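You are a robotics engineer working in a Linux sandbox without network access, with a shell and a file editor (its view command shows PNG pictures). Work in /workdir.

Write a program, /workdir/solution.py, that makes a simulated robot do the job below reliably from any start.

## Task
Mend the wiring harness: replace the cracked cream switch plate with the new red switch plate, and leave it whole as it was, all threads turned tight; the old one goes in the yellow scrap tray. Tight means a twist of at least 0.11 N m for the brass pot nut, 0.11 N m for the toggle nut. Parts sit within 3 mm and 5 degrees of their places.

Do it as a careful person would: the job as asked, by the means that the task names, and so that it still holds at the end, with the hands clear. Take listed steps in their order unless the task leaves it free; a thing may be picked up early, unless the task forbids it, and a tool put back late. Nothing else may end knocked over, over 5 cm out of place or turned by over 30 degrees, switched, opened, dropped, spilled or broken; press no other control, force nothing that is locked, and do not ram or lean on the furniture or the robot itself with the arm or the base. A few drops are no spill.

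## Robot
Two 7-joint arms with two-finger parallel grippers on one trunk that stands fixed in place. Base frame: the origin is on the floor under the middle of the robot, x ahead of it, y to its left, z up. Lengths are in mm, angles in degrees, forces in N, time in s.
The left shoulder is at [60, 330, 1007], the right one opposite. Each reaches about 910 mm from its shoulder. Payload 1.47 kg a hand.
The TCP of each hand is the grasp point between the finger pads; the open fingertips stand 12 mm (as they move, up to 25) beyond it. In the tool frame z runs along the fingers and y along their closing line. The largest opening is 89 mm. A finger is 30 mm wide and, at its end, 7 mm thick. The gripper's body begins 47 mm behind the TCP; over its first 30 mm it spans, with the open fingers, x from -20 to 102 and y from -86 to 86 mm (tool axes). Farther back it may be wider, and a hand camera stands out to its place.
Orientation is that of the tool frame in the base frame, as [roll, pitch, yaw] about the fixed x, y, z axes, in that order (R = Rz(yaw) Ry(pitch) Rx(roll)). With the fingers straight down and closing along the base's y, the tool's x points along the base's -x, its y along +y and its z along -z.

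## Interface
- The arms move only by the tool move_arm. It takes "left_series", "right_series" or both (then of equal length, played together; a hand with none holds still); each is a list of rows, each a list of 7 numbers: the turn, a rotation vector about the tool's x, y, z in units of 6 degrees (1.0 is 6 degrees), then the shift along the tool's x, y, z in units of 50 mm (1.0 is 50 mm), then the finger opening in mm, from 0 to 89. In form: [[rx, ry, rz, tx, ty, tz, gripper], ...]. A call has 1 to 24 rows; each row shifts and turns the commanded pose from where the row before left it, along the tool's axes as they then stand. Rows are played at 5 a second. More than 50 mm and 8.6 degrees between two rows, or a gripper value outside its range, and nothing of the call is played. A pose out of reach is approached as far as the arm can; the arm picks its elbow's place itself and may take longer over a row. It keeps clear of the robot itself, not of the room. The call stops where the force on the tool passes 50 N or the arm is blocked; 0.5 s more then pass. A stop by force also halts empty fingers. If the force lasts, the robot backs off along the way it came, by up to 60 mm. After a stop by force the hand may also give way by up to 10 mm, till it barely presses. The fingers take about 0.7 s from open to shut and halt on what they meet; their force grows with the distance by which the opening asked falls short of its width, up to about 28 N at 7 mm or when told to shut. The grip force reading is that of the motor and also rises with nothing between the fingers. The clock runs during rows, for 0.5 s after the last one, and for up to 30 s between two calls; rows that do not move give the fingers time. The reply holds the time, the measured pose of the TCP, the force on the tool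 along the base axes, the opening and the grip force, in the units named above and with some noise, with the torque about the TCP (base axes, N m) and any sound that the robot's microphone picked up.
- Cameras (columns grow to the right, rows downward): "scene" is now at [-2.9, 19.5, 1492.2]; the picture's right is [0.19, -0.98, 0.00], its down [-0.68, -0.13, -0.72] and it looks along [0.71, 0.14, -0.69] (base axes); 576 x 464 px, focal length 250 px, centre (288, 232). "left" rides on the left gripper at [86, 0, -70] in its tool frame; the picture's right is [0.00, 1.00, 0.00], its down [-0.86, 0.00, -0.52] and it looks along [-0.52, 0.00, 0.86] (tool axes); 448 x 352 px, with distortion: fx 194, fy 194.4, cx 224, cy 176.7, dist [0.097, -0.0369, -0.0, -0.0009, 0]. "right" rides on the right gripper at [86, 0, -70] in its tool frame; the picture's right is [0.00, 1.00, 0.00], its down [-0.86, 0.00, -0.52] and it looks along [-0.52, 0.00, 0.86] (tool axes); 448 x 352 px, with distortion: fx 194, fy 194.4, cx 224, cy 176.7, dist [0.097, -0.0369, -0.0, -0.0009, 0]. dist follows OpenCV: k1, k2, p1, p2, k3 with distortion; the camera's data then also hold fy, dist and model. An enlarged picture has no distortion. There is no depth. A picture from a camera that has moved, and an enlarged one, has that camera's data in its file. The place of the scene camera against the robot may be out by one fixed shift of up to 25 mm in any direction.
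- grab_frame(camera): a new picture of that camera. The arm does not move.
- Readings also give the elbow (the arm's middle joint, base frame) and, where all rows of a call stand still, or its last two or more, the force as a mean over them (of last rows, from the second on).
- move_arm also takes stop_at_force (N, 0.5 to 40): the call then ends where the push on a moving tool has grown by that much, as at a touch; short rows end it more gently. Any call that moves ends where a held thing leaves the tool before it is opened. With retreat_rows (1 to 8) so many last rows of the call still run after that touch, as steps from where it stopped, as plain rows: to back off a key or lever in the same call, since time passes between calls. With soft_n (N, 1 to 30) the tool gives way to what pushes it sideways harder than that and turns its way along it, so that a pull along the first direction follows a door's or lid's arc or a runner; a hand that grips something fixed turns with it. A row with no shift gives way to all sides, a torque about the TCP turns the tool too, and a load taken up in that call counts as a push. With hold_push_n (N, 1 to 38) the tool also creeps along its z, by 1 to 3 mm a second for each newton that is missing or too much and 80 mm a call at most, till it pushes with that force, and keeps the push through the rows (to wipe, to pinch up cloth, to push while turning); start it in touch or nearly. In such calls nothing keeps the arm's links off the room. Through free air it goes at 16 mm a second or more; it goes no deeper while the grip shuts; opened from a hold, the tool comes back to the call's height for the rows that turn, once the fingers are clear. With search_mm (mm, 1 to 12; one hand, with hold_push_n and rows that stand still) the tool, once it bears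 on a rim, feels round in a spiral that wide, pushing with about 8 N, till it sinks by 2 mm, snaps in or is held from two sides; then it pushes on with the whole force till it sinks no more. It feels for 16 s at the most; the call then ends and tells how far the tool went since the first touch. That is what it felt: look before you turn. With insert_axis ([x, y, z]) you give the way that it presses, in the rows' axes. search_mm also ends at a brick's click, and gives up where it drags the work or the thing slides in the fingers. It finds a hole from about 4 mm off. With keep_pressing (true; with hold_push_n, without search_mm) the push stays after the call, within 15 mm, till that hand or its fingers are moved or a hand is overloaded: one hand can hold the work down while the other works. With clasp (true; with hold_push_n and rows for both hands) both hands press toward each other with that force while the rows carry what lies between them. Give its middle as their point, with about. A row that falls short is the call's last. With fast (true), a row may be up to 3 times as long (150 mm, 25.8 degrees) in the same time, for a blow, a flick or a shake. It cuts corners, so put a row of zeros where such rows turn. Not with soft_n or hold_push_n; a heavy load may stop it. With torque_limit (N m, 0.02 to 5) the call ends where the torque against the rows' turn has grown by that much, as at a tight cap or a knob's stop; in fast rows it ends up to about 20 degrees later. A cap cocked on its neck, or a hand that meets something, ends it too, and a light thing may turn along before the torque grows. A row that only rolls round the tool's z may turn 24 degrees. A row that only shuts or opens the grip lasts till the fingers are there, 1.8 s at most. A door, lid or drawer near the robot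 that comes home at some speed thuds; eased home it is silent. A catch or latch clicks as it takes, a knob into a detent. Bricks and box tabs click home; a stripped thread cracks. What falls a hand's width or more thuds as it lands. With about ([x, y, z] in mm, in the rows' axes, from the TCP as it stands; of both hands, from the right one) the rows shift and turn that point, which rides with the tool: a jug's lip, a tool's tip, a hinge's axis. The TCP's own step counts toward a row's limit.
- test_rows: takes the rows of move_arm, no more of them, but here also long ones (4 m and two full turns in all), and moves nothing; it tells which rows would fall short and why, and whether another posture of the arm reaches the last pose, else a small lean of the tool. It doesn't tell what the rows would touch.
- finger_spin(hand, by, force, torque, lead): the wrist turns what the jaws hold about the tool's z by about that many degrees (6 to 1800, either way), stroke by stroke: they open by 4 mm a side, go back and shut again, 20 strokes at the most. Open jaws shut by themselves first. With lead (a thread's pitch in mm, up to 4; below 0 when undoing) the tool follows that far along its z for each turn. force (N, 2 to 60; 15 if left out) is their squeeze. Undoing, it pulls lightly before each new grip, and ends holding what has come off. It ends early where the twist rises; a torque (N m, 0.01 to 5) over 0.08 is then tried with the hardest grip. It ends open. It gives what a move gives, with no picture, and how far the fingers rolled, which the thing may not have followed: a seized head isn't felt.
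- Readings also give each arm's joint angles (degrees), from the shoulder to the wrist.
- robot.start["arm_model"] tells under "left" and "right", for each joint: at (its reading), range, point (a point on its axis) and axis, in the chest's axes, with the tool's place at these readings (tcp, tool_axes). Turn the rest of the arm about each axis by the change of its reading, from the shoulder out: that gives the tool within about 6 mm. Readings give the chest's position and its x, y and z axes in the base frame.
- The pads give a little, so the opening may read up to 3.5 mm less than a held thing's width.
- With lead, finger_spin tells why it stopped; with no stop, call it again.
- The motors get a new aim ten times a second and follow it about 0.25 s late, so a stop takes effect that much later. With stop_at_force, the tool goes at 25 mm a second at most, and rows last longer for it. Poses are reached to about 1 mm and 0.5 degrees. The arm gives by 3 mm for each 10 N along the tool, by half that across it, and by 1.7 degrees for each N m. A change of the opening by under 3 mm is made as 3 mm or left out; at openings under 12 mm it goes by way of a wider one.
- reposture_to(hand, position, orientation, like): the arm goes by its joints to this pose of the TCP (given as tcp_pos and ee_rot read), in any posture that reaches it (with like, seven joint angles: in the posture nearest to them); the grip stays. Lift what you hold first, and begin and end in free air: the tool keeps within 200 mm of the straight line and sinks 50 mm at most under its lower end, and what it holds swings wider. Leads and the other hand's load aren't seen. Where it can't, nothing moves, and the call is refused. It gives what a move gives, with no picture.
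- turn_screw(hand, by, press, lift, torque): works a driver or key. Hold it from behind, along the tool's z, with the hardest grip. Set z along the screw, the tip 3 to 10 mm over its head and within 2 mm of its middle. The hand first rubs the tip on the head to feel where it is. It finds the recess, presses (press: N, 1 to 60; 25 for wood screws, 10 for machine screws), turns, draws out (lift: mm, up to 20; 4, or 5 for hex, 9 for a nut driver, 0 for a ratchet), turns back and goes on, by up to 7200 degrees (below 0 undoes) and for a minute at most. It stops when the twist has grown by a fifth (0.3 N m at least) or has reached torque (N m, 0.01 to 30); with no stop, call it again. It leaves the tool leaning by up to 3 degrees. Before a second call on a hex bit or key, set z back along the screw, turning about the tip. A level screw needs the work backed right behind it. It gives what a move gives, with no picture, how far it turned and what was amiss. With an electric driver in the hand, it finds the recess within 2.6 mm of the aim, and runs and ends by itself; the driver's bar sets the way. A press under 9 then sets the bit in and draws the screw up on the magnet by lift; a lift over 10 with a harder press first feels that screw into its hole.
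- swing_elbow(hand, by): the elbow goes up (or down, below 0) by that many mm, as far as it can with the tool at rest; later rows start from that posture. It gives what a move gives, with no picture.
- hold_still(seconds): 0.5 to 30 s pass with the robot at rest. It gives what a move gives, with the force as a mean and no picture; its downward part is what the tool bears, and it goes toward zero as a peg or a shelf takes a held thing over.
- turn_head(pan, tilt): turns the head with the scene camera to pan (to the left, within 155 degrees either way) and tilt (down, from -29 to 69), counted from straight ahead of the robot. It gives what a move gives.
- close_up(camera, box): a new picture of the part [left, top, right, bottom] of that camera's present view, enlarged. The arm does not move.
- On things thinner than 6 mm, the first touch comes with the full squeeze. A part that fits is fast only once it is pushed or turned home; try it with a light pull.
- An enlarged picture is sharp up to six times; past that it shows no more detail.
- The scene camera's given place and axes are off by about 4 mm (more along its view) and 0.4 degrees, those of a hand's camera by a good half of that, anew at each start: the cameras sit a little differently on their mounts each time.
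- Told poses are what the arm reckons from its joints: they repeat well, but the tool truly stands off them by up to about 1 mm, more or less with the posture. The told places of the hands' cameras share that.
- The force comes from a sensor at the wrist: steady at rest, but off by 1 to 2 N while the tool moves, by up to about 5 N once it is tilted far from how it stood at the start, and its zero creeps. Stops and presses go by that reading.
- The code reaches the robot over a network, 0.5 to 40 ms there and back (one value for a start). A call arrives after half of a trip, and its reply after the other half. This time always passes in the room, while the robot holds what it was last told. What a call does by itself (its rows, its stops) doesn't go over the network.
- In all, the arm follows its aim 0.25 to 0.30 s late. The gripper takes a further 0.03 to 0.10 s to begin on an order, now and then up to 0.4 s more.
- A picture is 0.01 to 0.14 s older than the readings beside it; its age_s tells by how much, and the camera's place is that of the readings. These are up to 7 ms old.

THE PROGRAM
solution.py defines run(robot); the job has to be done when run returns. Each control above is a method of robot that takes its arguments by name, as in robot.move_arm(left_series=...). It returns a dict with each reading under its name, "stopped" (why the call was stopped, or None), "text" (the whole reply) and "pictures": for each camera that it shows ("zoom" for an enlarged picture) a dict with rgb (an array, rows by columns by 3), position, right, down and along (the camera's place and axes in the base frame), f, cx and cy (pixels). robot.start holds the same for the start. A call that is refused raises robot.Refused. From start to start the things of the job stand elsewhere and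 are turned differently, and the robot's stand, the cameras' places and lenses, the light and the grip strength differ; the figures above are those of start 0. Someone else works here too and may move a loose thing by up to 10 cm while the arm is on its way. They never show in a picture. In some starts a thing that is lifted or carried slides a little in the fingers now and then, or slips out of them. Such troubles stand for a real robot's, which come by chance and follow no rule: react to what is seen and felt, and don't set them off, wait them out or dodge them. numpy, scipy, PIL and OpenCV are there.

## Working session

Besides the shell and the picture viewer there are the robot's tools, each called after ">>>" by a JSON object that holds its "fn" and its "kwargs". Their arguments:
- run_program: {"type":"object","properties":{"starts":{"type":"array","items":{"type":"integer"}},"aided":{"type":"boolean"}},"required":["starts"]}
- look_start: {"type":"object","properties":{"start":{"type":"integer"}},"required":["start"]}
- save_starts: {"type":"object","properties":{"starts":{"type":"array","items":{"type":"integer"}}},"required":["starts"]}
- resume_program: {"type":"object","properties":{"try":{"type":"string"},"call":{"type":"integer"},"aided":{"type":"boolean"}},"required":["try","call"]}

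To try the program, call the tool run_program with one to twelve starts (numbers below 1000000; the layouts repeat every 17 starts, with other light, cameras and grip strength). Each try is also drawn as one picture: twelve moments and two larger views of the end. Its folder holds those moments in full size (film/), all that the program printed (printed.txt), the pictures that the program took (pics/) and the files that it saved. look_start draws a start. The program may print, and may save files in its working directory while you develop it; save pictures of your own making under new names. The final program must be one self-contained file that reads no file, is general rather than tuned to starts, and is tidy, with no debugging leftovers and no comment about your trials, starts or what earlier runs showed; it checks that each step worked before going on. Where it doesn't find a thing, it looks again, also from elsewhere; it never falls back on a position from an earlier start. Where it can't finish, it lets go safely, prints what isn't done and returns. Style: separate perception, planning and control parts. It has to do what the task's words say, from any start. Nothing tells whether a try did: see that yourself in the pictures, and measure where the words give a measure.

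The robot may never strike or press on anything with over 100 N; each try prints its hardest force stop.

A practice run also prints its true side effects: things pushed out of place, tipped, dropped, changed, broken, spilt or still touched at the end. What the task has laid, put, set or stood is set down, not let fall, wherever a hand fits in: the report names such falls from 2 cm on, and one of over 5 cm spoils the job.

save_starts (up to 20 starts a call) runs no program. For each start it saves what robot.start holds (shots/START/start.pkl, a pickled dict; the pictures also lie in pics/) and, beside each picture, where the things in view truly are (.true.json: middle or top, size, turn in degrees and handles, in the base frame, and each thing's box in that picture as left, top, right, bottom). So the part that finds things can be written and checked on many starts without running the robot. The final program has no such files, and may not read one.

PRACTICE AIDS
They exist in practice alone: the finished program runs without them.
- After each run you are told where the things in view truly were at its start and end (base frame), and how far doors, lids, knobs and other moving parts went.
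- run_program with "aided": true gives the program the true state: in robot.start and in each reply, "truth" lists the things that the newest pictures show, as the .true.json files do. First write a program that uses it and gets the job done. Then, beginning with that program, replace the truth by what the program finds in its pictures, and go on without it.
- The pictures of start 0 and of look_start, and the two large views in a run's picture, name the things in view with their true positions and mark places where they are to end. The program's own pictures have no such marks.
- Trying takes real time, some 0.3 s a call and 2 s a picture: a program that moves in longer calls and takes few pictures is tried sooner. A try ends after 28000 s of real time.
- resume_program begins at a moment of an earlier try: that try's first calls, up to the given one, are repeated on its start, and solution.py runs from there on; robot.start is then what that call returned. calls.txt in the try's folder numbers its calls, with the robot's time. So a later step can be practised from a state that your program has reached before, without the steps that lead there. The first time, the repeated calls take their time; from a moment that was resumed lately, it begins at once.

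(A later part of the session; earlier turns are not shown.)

View /workdir/runs/053_start89/film.png

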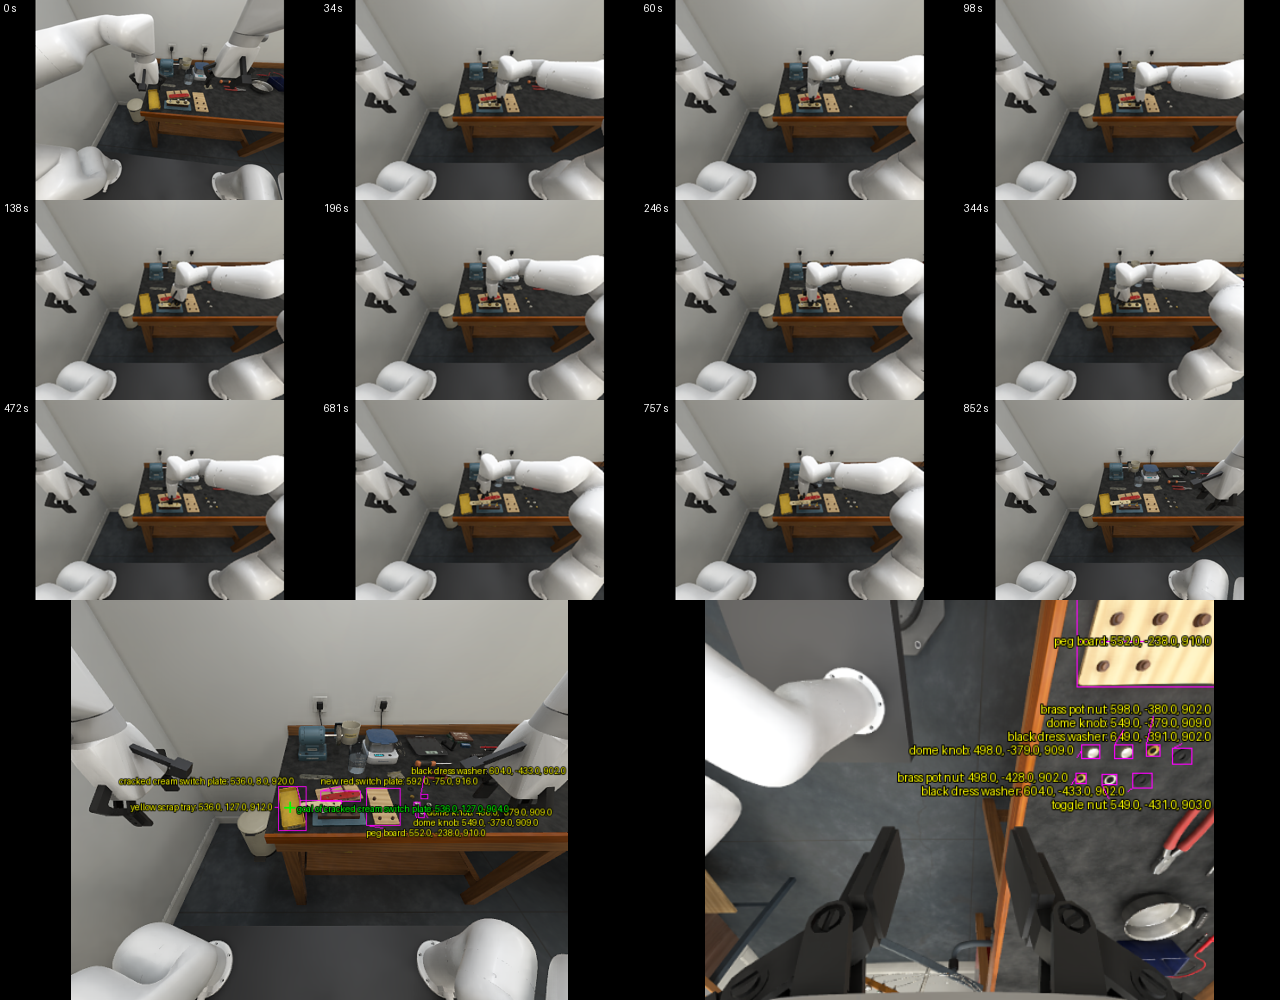

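```bash
cd /workdir; python3 -c "
from PIL import Image
n=['344','358','360','365','373','375','380','479','485']
W=Image.new('RGB',(448*3,352*3))
for i,k in enumerate(n):
    W.paste(Image.open(f'runs/053_start89/pics/{k}_zoom.png').resize((448,352)),((i%3)*448,(i//3)*352))
W.save('/tmp/m89.png')"; cat dev/build.sh; ls src 2>/dev/null; diff -r src /tmp/src_052 && echo srcsame; cat /tmp/src_052/42_job.py | sed -n 1,330p
```

```text
#!/bin/bash
# usage: dev/build.sh [extra...]   dev build with logging;  dev/build.sh final  = clean build
cd /workdir
if [ "$1" = final ]; then cat src/*.py > solution.py; else cat src/*.py dev/hook.py dev/hook2.py "$@" > solution.py; fi
python3 -m py_compile solution.py
00_head.py
10_geom.py
20_perc.py
22_things.py
24_cams.py
30_ctrl.py
40_plan.py
42_job.py
srcsame


# ======================================================================================================
# Planning: the steps of the job
# ======================================================================================================

class Worker:
    """Moves the hand in use about the bench, looks at things with it, and keeps the layout up to date."""

    HEAD_VIEWS = ((0, 45, [144, 90, 504, 380]), (8, 40, [130, 100, 530, 422]), (-8, 50, [40, 20, 540, 423]))

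    def __init__(self, robot):
        self.robot, self.layout = robot, Layout()
        self.hands = {side: Hand(robot, side) for side in SHOULDERS}
        self.hand = None
        self.load = None                    # the thing in the fingers
        self.grip = self.first_grip = None  # its pose in the tool frame: as last seen, and as it was taken
        self.lean = 0.0                     # of the tool, for setting it down
        self.felt_height = None             # of the fitted plate, by the first hand that was used
        self.scene_error = np.zeros(3)

    # --- moving ---

    def stand_by(self, hand):
        """Takes a hand out of the other's way and out of the head's view."""
        if hand.aim[2] < 1090.0:
            self.clear_height(hand)
            hand.travel(within_reach(hand.side, at(hand.aim, 1100.0), hand.aim_axes))
        hand.travel([280.0, SHOULDERS[hand.side][1] * 1.03, 1200.0], downward(HEADING[hand.side]))

    def use(self, side):
        if self.hand is not self.hands[side]:
            if self.hand:
                self.stand_by(self.hand)
            self.hand = self.hands[side]
        if not self.hand.camera.calibrated:
            self.calibrate()

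    def clear_level(self, hand):
        """The height at which a hand and its load are clear of what they were among."""
        return hand.aim[2] + np.clip(self.layout.hover - hand.aim[2], 0.0, 30.0)

    def clear_height(self, hand):
        if hand.aim[2] < self.layout.hover - 1.0:
            hand.rise(self.clear_level(hand), step=10.0)
            hand.travel(within_reach(hand.side, at(hand.aim, self.layout.hover), hand.aim_axes, 3.0))

    def go(self, position, axes, opening=None, exact=False):
        """Goes up to a safe height, across, and carefully down to a pose."""
        hand = self.hand
        if np.linalg.norm((position - hand.aim)[:2]) > 25.0 or np.linalg.norm(turn_vector(axes.T @ hand.aim_axes)) > 15:
            self.clear_height(hand)
            above = at(position, max(position[2], self.layout.hover))
            hand.travel(within_reach(hand.side, above, axes, 3.0), axes, opening)
        other_opening = lambda: opening is not None and abs(opening - hand.aim_opening) > 1.0
        if position[2] < min(hand.aim[2], self.layout.hover) - 3.0:
            if other_opening():
                hand.set_fingers(opening)
            if hand.move(position, axes, step=5.0, stop_at_force=5.0):
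                raise Fault("something is in the way")
        if exact or other_opening() or hand.misses(position, axes, 1.5, 1.0):
            hand.travel(position, axes, opening, exact=exact)

    def go_near(self, position, axes, opening=None):
        self.go(within_reach(self.hand.side, position, axes, 5.0), axes, opening)

    def tool_for(self, pose):
        """The tool's pose that brings the load to a pose."""
        return pose.carrying(self.grip.inverse())

    def let_go(self, extra=9.0):
        """Opens the fingers where the load is."""
        load, self.load = self.load, None
        load.pose = self.hand.pose.carrying(self.grip)
        self.hand.set_fingers(load.width + extra)

    # --- looking ---

    def look(self, points, at_load=False):
        """A picture from the hand in use. On request it also measures how the load lies in the fingers."""
        hand, load = self.hand, self.load
        if at_load:
            points = np.vstack([points, surroundings(load.shape, hand.pose.carrying(self.grip), 6.0)])
        view = hand.look(points)
        if at_load:
            match = held_pose(view, load.shape, self.first_grip, isinstance(load, Part))
            if match.quality < 0.5:
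                raise Fault(f"the {load.name} is not seen in the fingers")
            self.grip = match.pose
        if load:
            view.hide(load.shape.placed(view.tool.carrying(self.grip)))
        return view

    def survey(self):
        """Maps the bench with the head's camera, from other angles too if a thing is not found."""
        layout = self.layout
        for hand in self.hands.values():
            self.stand_by(hand)
        for pan, tilt, window in self.HEAD_VIEWS:
            self.robot.turn_head(pan=pan, tilt=tilt)
            bench = BenchMap(View(self.robot.close_up(camera="scene", box=window)["pictures"]["zoom"]))
            found = {"holder": bench.holder(layout.holder_outline),
                     "tray": bench.tray(),
                     "new plate": bench.new_plate()}
            if all(found.values()):
                break
        return bench, {name: Pose(pose.pos - self.scene_error, pose.axes) for name, pose in found.items() if pose}

    def find_again(self, name, height):
        """Where the head's camera sees a thing that is no longer where it was."""
        found = self.survey()[1]
        if name not in found:
            raise Fault(f"the {name} is not to be seen")
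        return Pose(at(found[name].pos, self.layout.bench + height), found[name].axes)

    def get_bearings(self):
        """Finds everything roughly with the head, then the holder exactly with a hand."""
        layout = self.layout
        bench, found = self.survey()
        if len(found) < 3:
            raise Fault("the holder, the tray and the new plate are not all to be seen")
        layout.holder = found["holder"]
        self.use(layout.side_for(layout.holder.pos))
        self.scene_error = found["holder"].pos - layout.holder.pos
        layout.tray = Pose(at(found["tray"].pos - self.scene_error, layout.bench), found["tray"].axes)
        plate = Pose(at(found["new plate"].pos - self.scene_error, layout.bench + REST_HEIGHT), found["new plate"].axes)
        behind = -np.sign(plate.local(layout.holder.pos)[1])
        layout.new_plate.pose, layout.rest = plate, plate.nudged([0, REST_OFFSET * behind, -REST_HEIGHT, 0, 0, 0])
        board = bench.peg_board()
        if board:
            self.find_peg_board(Pose(at(board.pos - self.scene_error, layout.bench + BOARD_HEIGHT), board.axes))
        seen_height = layout.bench + self.scene_error[2]
        layout.spots = bench.view.at_height(bench.points.reshape(-1, 3), seen_height) - self.scene_error
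        known = (layout.things() + TRAY.placed(layout.tray)).placed(Pose(self.scene_error))
        layout.room, layout.covered = bench.floor_plan(found["holder"], known)

    def find_peg_board(self, rough):
        """Its pegs are in the way of the fingers, and look like parts."""
        layout = self.layout
        self.go_near(at(rough.pos, layout.hover + 25.0), downward(HEADING[self.hand.side]), WIDE_OPEN)
        match = find_oblong(self.look(surroundings(BOARD, rough, 12.0)), BOARD, PEGS, [rough], 12.0, [3, 3, 0, 0, 0, 2])
        layout.board = match.pose if match.quality > 0.5 else None

    def view_holder(self, axes, reach):
        layout = self.layout
        self.go_near(layout.holder.pos + 86.0 * UP, axes, None if self.load else WIDE_OPEN)
        view = self.look(surroundings(BASE + PLATE, layout.holder, reach))
        poses = [layout.holder.turned(yaw) for yaw in ((0,) if reach < 15 else (0, -4, 4))]
        leeway = [3, 3, 0 if self.hand.camera.calibrated else 6, 0, 0, 2]
        return view, find_oblong(view, layout.holder_outline, layout.posts_shape(), poses, reach, leeway)

    def find_holder(self):
        layout = self.layout
        for reach, afresh in ((12.0, False), (48.0, False), (48.0, True)):
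            if afresh:
                layout.holder = self.find_again("holder", PLATE_HEIGHT)
            view, match = self.view_holder(layout.along_holder(self.hand.side), reach)
            if match.quality > 0.7:
                layout.holder = match.pose
                return view
        raise Fault("the holder is not to be seen")

    def feel_height(self):
        """The height of the fitted plate, from a light touch of one fingertip on the middle post or its knob."""
        layout, hand = self.layout, self.hand
        top = KNOB.seat + KNOB.height if KNOB in layout.kinds_on(MIDDLE_POT) else MIDDLE_POT.top
        above = layout.holder.pos + (top + tip_length(0.0) + 14.0) * UP
        self.go(above + 4.0 * layout.across_holder(hand.side), hand.aim_axes, 0.0)
        if not hand.descend(above[2] - 26.0, slow=26.0):
            raise Fault("the middle post is not where it was seen")
        height = hand.tip[2] - top
        self.clear_height(hand)
        return height

    def calibrate(self):
        """Measures how the camera sits on the hand: sideways by a half turn over the holder, in height by a touch.

        The arms tell heights a little differently. Where the second one reaches the post, it is matched to the first.
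        """
        layout, hand = self.layout, self.hand
        self.find_holder()
        sightings = [self.view_holder(layout.along_holder(hand.side) @ yawed(roll), 14.0) for roll in (180.0, 0.0)]
        if min(match.quality for _, match in sightings) < 0.7:
            raise Fault("the holder is not seen well")
        layout.holder = hand.camera.calibrate([(view, match.pose) for view, match in sightings],
                                              layout.holder_outline + layout.posts_shape())
        if self.felt_height is None:
            felt = self.felt_height = self.feel_height()
        elif layout.margin(hand.side, layout.holder.pos) > 3.0:
            felt = np.clip(self.feel_height(), self.felt_height - 4.0, self.felt_height + 4.0)
        else:
            felt = self.felt_height
        hand.camera.correct_height(layout.holder.pos[2], felt)
        hand.correct_height(self.felt_height - felt)
        layout.holder = Pose(at(layout.holder.pos, self.felt_height), layout.holder.axes)

    def sight_post(self, post, opening=None):
        """Looks at a post from close by, with the load if there is one, and corrects the holder's place."""
        layout = self.layout
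        for again in (False, True):
            if again:
                self.find_holder()
            axes, mark = layout.along_holder(self.hand.side), layout.mark_of(post)
            self.go_near(at(layout.holder.place(post.frame.pos) - 10.0 * axes[:, 0], layout.hover), axes, opening)
            view = self.look(surroundings(mark, layout.holder, 9.0), at_load=bool(self.load))
            match = search(view, mark, [layout.holder], 4.0, 0.6, [1, 1, 0, 0, 0, 0])
            if match.quality > 0.55:
                layout.holder = match.pose
                return
        raise Fault("the post is not to be seen")

    def sight_holder_past_plate(self):
        """Corrects the holder's place from beside it, keeping the plate in the fingers level."""
        layout, shape = self.layout, BASE + self.layout.posts_shape()
        for reach, height, afresh in ((5.0, 10.0, False), (48.0, 50.0, False), (48.0, 50.0, True)):
            if afresh:
                layout.holder = self.find_again("holder", PLATE_HEIGHT)
            tool, aside = self.tool_for(layout.holder), layout.across_holder(self.hand.side)
            self.go_near(at(tool.pos + 42.0 * aside - 55.0 * tool.axes[:, 2], layout.hover + height), tool.axes)
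            view = self.look(surroundings(BASE + PLATE, layout.holder, reach), at_load=True)
            poses = [layout.holder.turned(yaw) for yaw in ((0,) if reach < 15 else (0, -4, 4))]
            match = search(view, shape, poses, reach, 1.0 if reach < 15 else 2.0, [1, 1, 0, 0, 0, 0.5])
            if match.quality > 0.5:
                layout.holder = match.pose
                return
        raise Fault("the holder is not seen beside the new plate")

    def sight_stems(self):
        """The holder's pose by the two nearest stems, which stand through the plate in the fingers."""
        layout, hand = self.layout, self.hand
        eye = layout.holder.local(hand.pose.place(hand.camera.mount.pos))
        stems = sum((post.stem.placed(post.frame) for post in POSTS if post.x * eye[0] >= 0), Shape())
        view = hand.look(surroundings(stems, layout.holder, 8.0))
        match = search(view, stems, [layout.holder], 2.0, 0.4, [0.7, 0.7, 0, 0, 0, 0.3])
        return match.pose if match.quality > 0.45 else layout.holder

    def sight_part(self, part):
        """Looks from close above whether a loose part lies upright where it is thought to, and corrects its place."""
        layout, position = self.layout, part.pose.pos
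        self.use(layout.side_for(position, layout.seat(part)))
        near_holder = np.all(np.abs(layout.holder.local(position)[:2]) < [135.0, 90.0])
        axes = downward(heading_of(layout.way_round(self.hand.side, part).axes))
        self.go_near(at(position, layout.hover if near_holder else position[2] + 60.0), axes, part.opening)
        view = self.look(surroundings(part.shape, part.pose, 14.0))
        match = search(view, part.kind.face, [Pose(position)], 12.0, 1.0, [2, 2, 2, 0, 0, 0])
        seen = match.quality > 0.68 and layout.may_lie_at(part, match.pose.pos)
        if seen:
            part.pose = match.pose
        return seen

    def sight_part_on_post(self, part):
        """Looks whether a part that was lost near its post has fallen back onto it, and corrects its place."""
        layout, seat = self.layout, self.layout.seat(part)
        if np.linalg.norm(part.pose.pos - seat) > 150.0:
            return False
        self.use(layout.side_for(seat))
        axes = layout.along_holder(self.hand.side)
        self.go_near(at(seat - 10.0 * axes[:, 0], layout.hover), axes, WIDE_OPEN)
        poses = [Pose(seat), Pose(layout.thread_start(part))]
        view = self.look(surroundings(part.shape, poses[1], 12.0))
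        match = search(view, part.shape, poses, 2.5, 0.6, [1, 1, 0.7, 4, 4, 0])
        if match.quality > 0.42:
            part.pose, part.tumbled = match.pose, False
        return match.quality > 0.42

    def sweep_for(self, part):
        """Looks in wider and wider rings round a part's last place. Yields the lines of sight to its look-alikes."""
        layout, kind = self.layout, part.kind
        tiles = sorted(itertools.product((0, -150, 150), (0, -130, 130, -260, 260)), key=np.linalg.norm)
        for tile, turned in [(tiles[0], turned) for turned in (0, 90, -90)] + [(tile, 0) for tile in tiles[1:]]:
            middle = at(part.pose.pos[:2] + tile, layout.bench + kind.height / 2)
            self.use(layout.side_for(middle))
            axes = downward(HEADING[self.hand.side] + turned)
            self.go_near(at(middle - 55.0 * axes[:, 0], layout.hover + 25.0), axes, WIDE_OPEN)
            view = self.look(surroundings(part.shape, Pose(middle), 85.0))
            view.hide(layout.pegs, margin=1.5)
            poses = [pose for height in (3.0, 36.0) for pose in kind.poses_about(middle + height * UP)]
            lines = [layout.places_in_line(view, kind.middle(match.pose))
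                     for match in look_alikes(view, part.shape, poses, 90.0, 2.0) if match.quality > 0.38]
            yield from [line for line in lines if not layout.meets_other_part(part, line)][:3]

    def examine(self, part, line):
        """Looks from two sides at something that lies on a line of sight, and matches a part to it."""
        layout, views, middle = self.layout, [], line.mean(axis=0)
        self.use(layout.side_for(middle, layout.seat(part)))
        for heading in layout.view_headings(self.hand.side, middle):
            self.go_near(at(middle, layout.hover), downward(heading), WIDE_OPEN)
            views.append(self.look(np.vstack([surroundings(part.shape, Pose(end), 12.0) for end in line[[0, -1]]])))
            views[-1].hide(layout.pegs, margin=1.5)
        return locate_part(views, part.kind, line, part.pose.axes[:, 2])

    def find_part(self, part):
        """Finds a loose part where it was put or on its post, or else at any tilt round there.

        A fair match waits for a better one.
        """
        if not part.tumbled and part.upright and self.sight_part(part) or self.sight_part_on_post(part):
            return
        matches = []
        for count, line in enumerate(self.sweep_for(part)):
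            match = self.examine(part, line)
            foot = part.kind.foot(match.pose)
            if self.layout.may_lie_at(part, foot):
                failures = sum(np.linalg.norm((tool.pos - foot)[:2]) < 18.0 for tool in part.blocked)
                matches = ranked(matches + [Match(match.pose, match.quality - 0.015 * failures)])
            if matches and matches[0].quality > max(0.43, 0.58 - 0.04 * count):
                part.pose, part.tumbled = matches[0].pose, False
                return
        raise Lost(f"the {part.name} is not to be found")

    def sight_plate(self, plate, reach, spread):
        """Looks whether a plate lies level near where it is thought to, and corrects its place."""
        side = self.hand.side
        axes = downward(HEADING[side] + wrap(plate.pose.yaw - HEADING[side], 180.0))
        self.go_near(at(plate.pose.pos, self.layout.hover + 10.0), axes, WIDE_OPEN)
        view = self.look(surroundings(PLATE, plate.pose, reach))
        poses = plate_poses(plate.pose.pos, plate.pose.yaw + np.arange(-spread, spread + 1, 4))
        match = find_oblong(view, PLATE, HOLES, poses, reach, [3, 3, 5, 0.5, 1, 2])
        if match.quality > 0.65:
            plate.pose = match.pose
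        return match.quality > 0.65

    def search_plate(self, plate):
        """Looks widely round a plate's last place from two sides, which together tell how it lies."""
        layout, views = self.layout, []
        middle = at(plate.pose.pos, layout.bench)
        self.use(layout.side_for(middle))
        for turned in (-35.0, 35.0):
            axes = downward(HEADING[self.hand.side] + turned)
            self.go_near(at(middle - 30.0 * axes[:, 0], layout.hover + 60.0), axes, WIDE_OPEN)
```

View /tmp/m89.png

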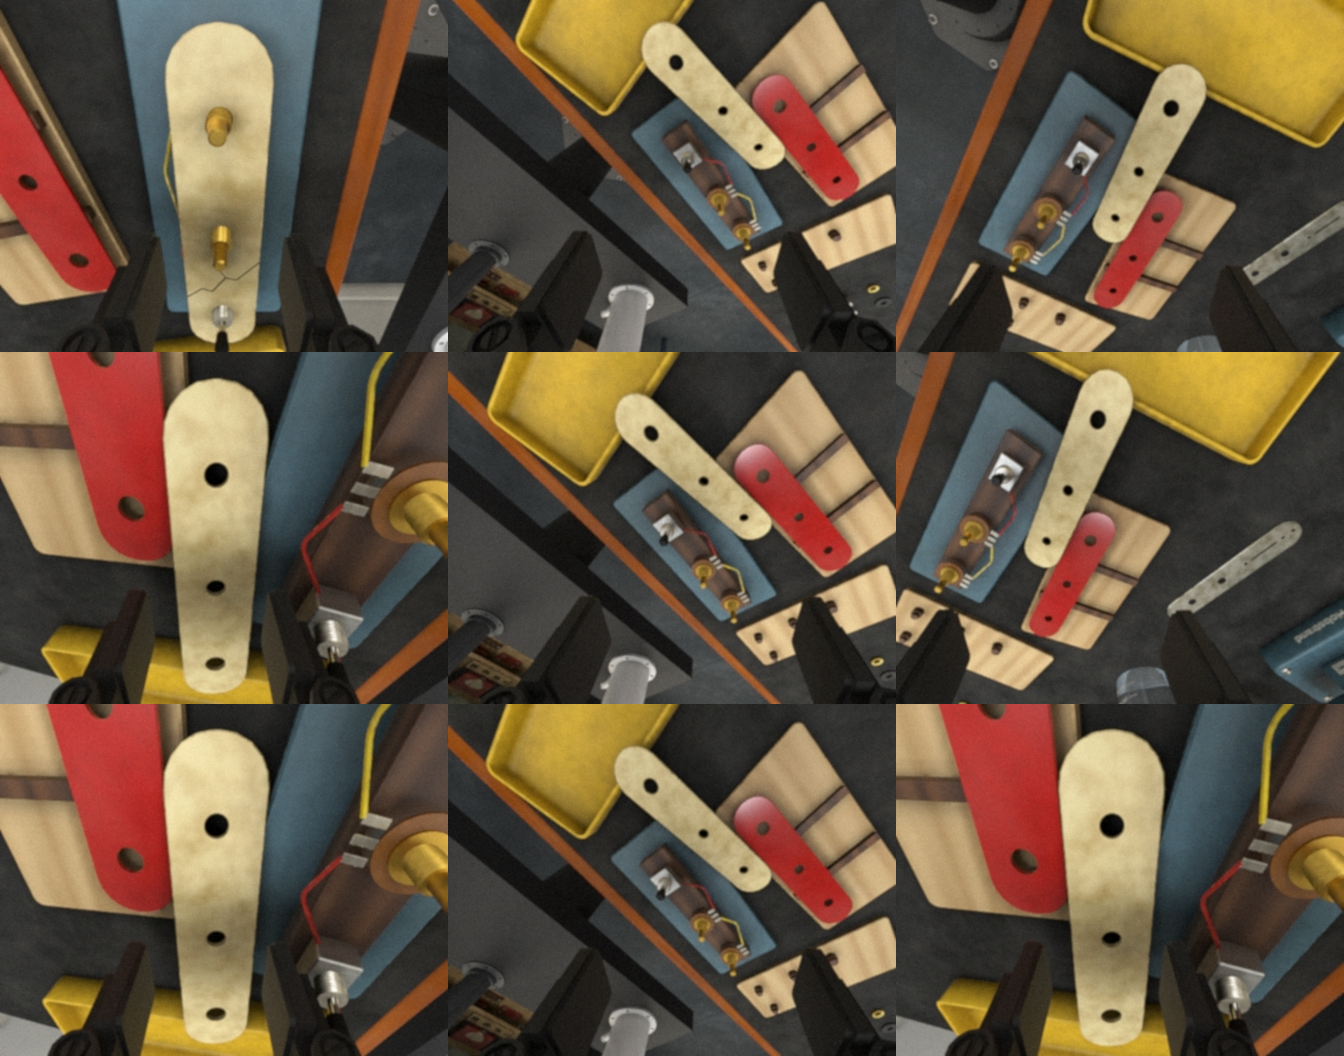

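```bash
cd /workdir; sed -n 330,673p src/42_job.py
```

```text
            self.go_near(at(middle - 30.0 * axes[:, 0], layout.hover + 60.0), axes, WIDE_OPEN)
            views.append(self.look(surroundings(PLATE, Pose(middle, plate.pose.axes), 110.0)))
        for view in views:
            rough = spot_plate(view, middle, plate.pose.yaw, is_red=plate is layout.new_plate)
            match = rough and locate_plate(views, rough, [view.at_height(rough.pos, layout.bench + height)
                                                          for height in np.arange(1.0, 74.0, 3.0)])
            if match and match.quality > 0.55:
                plate.pose, plate.tumbled = match.pose, match.pose.tilt > 8.0
                return True
        return False

    def find_plate(self, plate):
        """Finds a plate where it was last seen, or at any tilt round there, or else with the head."""
        if plate.fitted:
            self.find_holder()
            plate.pose = self.layout.holder
        elif not (not plate.tumbled and self.sight_plate(plate, 14.0, 4) or self.search_plate(plate)):
            if plate is self.layout.new_plate:
                plate.pose = self.find_again("new plate", REST_HEIGHT)
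            if not self.sight_plate(plate, 30.0, 8):
                raise Fault(f"the {plate.name} is not to be found")

    def find_tray(self, axes):
        layout = self.layout
        for reach, afresh in ((20.0, False), (20.0, True)):
            if afresh:
                layout.tray = self.find_again("tray", 0.0)
            self.go_near(at(layout.tray.pos, layout.hover + 15.0), axes)
            view = self.look(surroundings(TRAY, layout.tray, reach), at_load=bool(self.load))
            match = search(view, TRAY, [layout.tray.turned(yaw) for yaw in (0, -3, 3)], reach, 2.0, [3, 3, 0, 0, 0, 2])
            if match.quality > 0.55:
                layout.tray = match.pose
                return view
        raise Fault("the tray is not to be seen")


class Job(Worker):
    """The steps of the job. Each can be begun again from wherever a fault has left things."""

    TRIES = 10

    def __init__(self, robot):
        super().__init__(robot)
        self.faults = 0     # in the step at hand

    def steps(self):
        layout = self.layout
        steps = [("find the things", self.get_bearings, ())]
        steps += [(f"take off a {part.name}", self.take_off, (part,)) for part in layout.parts]
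        steps += [("lay the old plate in the tray", self.scrap_old_plate, ())]
        steps += [("fit the new plate", self.fit_new_plate, ())]
        steps += [(f"put back a {part.name}", self.put_back, (part,))
                  for part in layout.washers + layout.nuts + layout.knobs]
        return steps

    def run(self):
        steps = self.steps()
        while steps and self.attempt(*steps[0]):
            steps.pop(0)
        self.attempt("withdraw", self.withdraw, ())
        print("Not done: " + "; ".join(name for name, _, _ in steps) if steps else "Done.")

    def attempt(self, name, step, arguments):
        self.faults = 0
        while self.faults < self.TRIES:
            try:
                if self.faults:
                    self.regroup()
                step(*arguments)
                return True
            except Exception as fault:      # a refused picture or a failed computation is met like any fault
                print(f"{name}: {fault}")
                self.faults += 4 if isinstance(fault, Lost) else 1
        return False

    def regroup(self):
        """After a fault: frees the fingers unless they carry something that comes along freely, and goes up."""
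        hand, load = self.hand, self.load
        if load and (hand.set_fingers(0.0) < load.width / 2 or not hand.comes_up(self.clear_level(hand))):
            load.pose, load.tumbled = hand.pose.carrying(self.grip), True
            self.load = None
        if hand:
            if not self.load:
                hand.set_fingers(hand.opening + 8.0)
            self.clear_height(hand)

    def withdraw(self):
        if self.hand:
            self.regroup()
            if self.load:
                try:
                    self.set_aside()
                except Fault:
                    self.hand.descend(self.layout.bench)
                    self.let_go()
            self.stand_by(self.hand)

    # --- small parts ---

    def carry(self, load, grip):
        load.fitted, load.blocked = False, []
        self.load, self.grip, self.first_grip = load, grip, grip
        self.lean = max(round(lean_of(self.hand.aim_axes)), 0.0)

    def take_hold(self, part, pose):
        """Notes that the fingers have a part, which they have centred between them, and lifts it clear."""
        tool = self.hand.pose
        axes = pose.axes if pose.tilt > 10.0 else yawed(heading_of(tool.axes))
        middle = tool.place(tool.local(part.kind.middle(pose)) * [1, 0, 1])
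        self.carry(part, Pose(middle - part.kind.height / 2 * axes[:, 2], axes).seen_from(tool))
        self.hand.lift(self.clear_level(self.hand))

    def pick(self, part, pose, tool, opening):
        """Takes a part by its sides, with the fingertips just over what it lies on or leans against.

        After each failure a shallower grip is risked: if it does not hold, it shakes the part into another place.
        """
        hand, shortfall = self.hand, 0.8 + 0.7 * len(part.blocked)
        part.blocked.append(tool)
        self.go(at(tool.pos, min(hand.aim[2], tool.pos[2] + 37.0)), tool.axes, opening, exact=True)
        if hand.descend(tool.pos[2] - 3.5):
            if (part.kind.middle(pose) - hand.tip) @ hand.axes[:, 2] > shortfall:
                raise Fault(f"the fingers do not get down round the {part.name}")
            if hand.pos[2] - tool.pos[2] < 2.8:
                pose = pose.raised(hand.pos[2] - tool.pos[2])
            hand.rise(hand.aim[2] + 0.9)
        hand.grip(part.width)
        self.take_hold(part, pose)

    def pick_loose(self, part):
        """Takes a loose part upright. One that lies tilted, far off or on its post is first set down anew."""
        layout = self.layout
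        for _ in range(6):
            self.find_part(part)
            if layout.is_on_post(part):
                seat = at(part.pose.pos, layout.seat(part)[2])
                self.use(layout.side_for(seat))
                self.go_near(at(seat, layout.hover), layout.along_holder(self.hand.side), part.post_opening)
                self.pull_off(part, seat)
            else:
                tool = layout.way_round(self.hand.side, part)
                self.pick(part, part.pose, tool, part.opening)
                lean = round(lean_of(tool.axes))
                if part.upright and not lean and abs(self.grip.pos[0]) < 9.0:
                    return
                if lean == TIP_OVER_FROM:
                    self.lean = TIP_OVER_TO
            self.set_aside()
        raise Fault(f"the {part.name} does not come to lie upright")

    def grip_knob(self, knob):
        hand, seat = self.hand, self.layout.seat(knob)
        hand.travel(at(seat, hand.aim[2]), exact=True)
        if hand.rise(seat[2] + 2.0 + tip_length(knob.width), step=4.0, stop_at_force=4.0):
            raise Fault("the fingers do not get down round the knob")
        hand.grip(knob.width)

    def pull_off(self, part, seat):
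        """Takes a part off the post over which the hand stands."""
        hand = self.hand
        if part.kind is KNOB:
            self.grip_knob(part)
            hand.rise(hand.aim[2] + 6.0, step=3.0)
            self.take_hold(part, Pose(seat + 6.0 * UP))
        elif part.kind is WASHER:
            tool = Pose(seat + tip_length(part.post_opening) * UP, hand.aim_axes)
            self.pick(part, Pose(seat), tool, part.post_opening)
        else:
            NutDriver(hand, part.kind, seat, -1).undo(NutDriver.THREAD if part.fitted else 0.0)
            self.take_hold(part, Pose(self.layout.thread_start(part)))

    def take_off(self, part):
        layout = self.layout
        if part.fitted:
            self.use(layout.side_for(layout.seat(part)))
            self.sight_post(part.post, part.post_opening)
            self.pull_off(part, layout.seat(part))
        elif self.load is not part:
            self.pick_loose(part)
        self.set_aside()
        if not self.sight_part(part):
            raise Fault(f"the {part.name} does not lie where it was put")

    def set_aside(self):
        """Sets the load down on a free spot of the bench."""
        layout, hand, load = self.layout, self.hand, self.load
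        spot = layout.free_spot(hand.side, load)
        axes = layout.way_down(hand.side, load, spot, self.lean)
        corners = self.grip.place(load.shape.corners) @ axes.T
        fingertips = box((-15.0, 15.0), (0.0,), (tip_length(load.width),)) @ axes.T
        level = spot[2] - np.vstack([corners, fingertips])[:, 2].min()
        self.go(at(spot - corners.mean(axis=0), level + 25.0), axes)
        if not hand.descend(level - 9.0, slow=15.0) or hand.pos[2] > level + max(7.0, np.ptp(corners[:, 2]) - 2.0):
            layout.rule_out(spot, 15.0)
            raise Fault("the bench is not bare there")
        hand.rise(hand.aim[2] + 0.4)
        self.let_go()
        load.tumbled = load.pose.tilt > 40.0
        load.pose = Pose(at(spot, layout.bench), load.pose.axes if load.tumbled else yawed(load.pose.yaw))
        hand.rise(hand.aim[2] + 30.0, step=10.0)

    def lower_onto_post(self, target, entry, slack):
        """Lowers the load past the stems to where it enters, and on to its target. On a rim it feels for the way."""
        hand, tool = self.hand, self.tool_for(target)
        hand.travel(at(tool.pos, hand.aim[2]), tool.axes, exact=True)
        if not hand.descend(tool.pos[2] + entry + 3.0, slow=0.0):
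            if isinstance(self.load, Plate):
                tool = self.tool_for(self.sight_stems())
            hand.home_in(tool, self.grip.pos)
            hand.descend(tool.pos[2] - 4.0, slow=30.0)
        for width in (2.0, 3.0, 4.0):
            if hand.pos[2] > tool.pos[2] + slack:
                hand.feel_into_place(width)
        if hand.pos[2] > tool.pos[2] + slack:
            raise Fault(f"the {self.load.name} does not go down its post")

    def put_onto_post(self, part):
        layout, post = self.layout, part.post
        if self.load is not part:
            self.pick_loose(part)
        if layout.margin(self.hand.side, layout.seat(part)) < 3.0 or self.faults == 3:
            self.set_aside()
            self.pick_loose(part)
        self.sight_post(post)
        if part.kind.pitch:
            target, entry, slack = layout.thread_start(part), 0.0, 3.0
        else:
            target, entry, slack = layout.seat(part), (post.top if part.kind is KNOB else post.thread_top), 4.5
            entry -= part.kind.seat
        self.lower_onto_post(Pose(target, yawed(heading_of(self.hand.aim_axes))), entry, slack)
        self.let_go()
        part.fitted = True

    def put_back(self, part):
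        layout = self.layout
        if not part.fitted:
            self.put_onto_post(part)
        else:
            self.use(layout.side_for(layout.seat(part)))
            self.sight_post(part.post, part.post_opening)
        if part.kind is KNOB:
            self.press_knob(part)
        elif part.kind.pitch:
            driver = NutDriver(self.hand, part.kind, layout.seat(part), 1)
            driver.start()
            print(f"{part.name}: tight with {driver.run_down():.2f} N m")
        self.clear_height(self.hand)

    def press_knob(self, knob):
        """Presses a knob home with the shut fingertips."""
        hand, top = self.hand, self.layout.seat(knob) + KNOB.height * UP
        self.clear_height(hand)
        self.go(at(top, self.layout.hover + 3.0), self.layout.along_holder(hand.side), exact=True)
        hand.set_fingers(0.0)
        level = top[2] + tip_length(0.0)
        if not hand.descend(level - 4.0, slow=14.0):
            knob.fitted = False
            raise Fault("the knob is not on its shaft")
        hand.sounds = ""
        for force in (20.0, 25.0, 30.0):
            hand.rise(level - force, step=0.1 + force / 24, stop_at_force=force)
            hand.set_pose(at(top, level + 4.0), hand.aim_axes)
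            if "snap" in hand.sounds:
                return
        hand.rise(level + 8.0)
        hand.set_fingers(knob.opening)
        self.grip_knob(knob)
        if not hand.resists_pull():
            raise Fault("the knob does not snap home")
        hand.set_fingers(knob.opening)

    # --- plates ---

    def pick_plate(self, plate, targets):
        """Takes a plate by its long edges, in a way that also reaches one of the target poses.

        After a failure it tries another depth, since the fingertips may have met something under the plate.
        """
        layout = self.layout
        side, grip = choose_plate_grip(plate.pose, targets, layout.hover, self.hand.side)
        self.use(side)
        hand, tool = self.hand, plate_tool(plate.pose, grip)
        self.go(tool.pos + 25.0 * UP, tool.axes, PLATE_WIDTH + 10.0)
        view = self.look(surroundings(PLATE, plate.pose, 6.0))
        shape, level = PLATE + (layout.posts_shape() if plate.fitted else HOLES), layout.lying_level(plate.pose)
        match = search(view, shape, [plate.pose, level], 6.0, 1.0, [2, 2, 1, 0.2, 0.3, 1])
        if match.quality < 0.55:
            raise Fault(f"the {plate.name} is no longer where it was")
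        plate.pose = steadied(view, shape, match, level).pose
        tool = plate_tool(plate.pose, grip).raised(1.5 * (len(plate.blocked) % 3))
        plate.blocked.append(tool)
        hand.travel(at(tool.pos, hand.aim[2]), tool.axes, exact=True)
        if hand.descend(tool.pos[2], slow=9.0):
            if hand.pos[2] > tool.pos[2] + 8.5:
                raise Fault(f"the fingers do not get down round the {plate.name}")
            hand.rise(hand.aim[2] + 0.4)
        hand.grip(PLATE_WIDTH)
        grip = plate.pose.seen_from(hand.pose)
        hand.lift(hand.aim[2] + 12.0)
        self.carry(plate, grip)
        hand.lift(layout.hover + 10.0)

    def scrap_old_plate(self):
        """One that has slipped into the tray is laid down anew, unless the fingers cannot get at it there."""
        layout, plate = self.layout, self.layout.old_plate
        places = lambda: [layout.tray.raised(TRAY_FLOOR + PLATE_THICKNESS).turned(end) for end in (0, 180)]
        if self.load is not plate:
            self.find_plate(plate)
            if self.faults > 1 and layout.in_tray(plate):
                return
            self.pick_plate(plate, places())
        hand = self.hand
        best_tool = lambda: max(map(self.tool_for, places()), key=lambda tool: ease_of(hand.side, tool, layout.hover))
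        self.find_tray(best_tool().axes)
        tool = best_tool()
        self.go(tool.pos + 40.0 * UP, tool.axes)
        if not hand.descend(tool.pos[2] - 9.0, slow=20.0) or hand.pos[2] > tool.pos[2] + 16.0:
            raise Fault("the old plate does not get down into the tray")
        hand.rise(hand.aim[2] + 0.4)
        self.let_go(8.0)
        plate.pose = Pose(at(plate.pose.pos, layout.bench + TRAY_FLOOR + PLATE_THICKNESS), plate.pose.axes)
        self.clear_height(hand)
        self.find_plate(plate)
        if not layout.in_tray(plate):
            raise Fault("the old plate does not lie in the tray")

    def fit_new_plate(self):
        layout, plate = self.layout, self.layout.new_plate
        if self.load is not plate:
            self.find_plate(plate)
            self.pick_plate(plate, [layout.holder])
        self.sight_holder_past_plate()
        self.lower_onto_post(layout.holder, entry=MIDDLE_POT.thread_top + PLATE_THICKNESS, slack=4.0)
        self.let_go(8.0)
        self.clear_height(self.hand)
        self.find_plate(plate)
        corners = layout.holder.local(plate.pose.place(PLATE.corners))
        if np.any(np.abs(corners).max(axis=0) > np.abs(PLATE.corners).max(axis=0) + [8.0, 8.0, 2.5]):
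            raise Fault("the new plate does not lie flat on the holder")
        plate.fitted = True


def run(robot):
    Job(robot).run()
```

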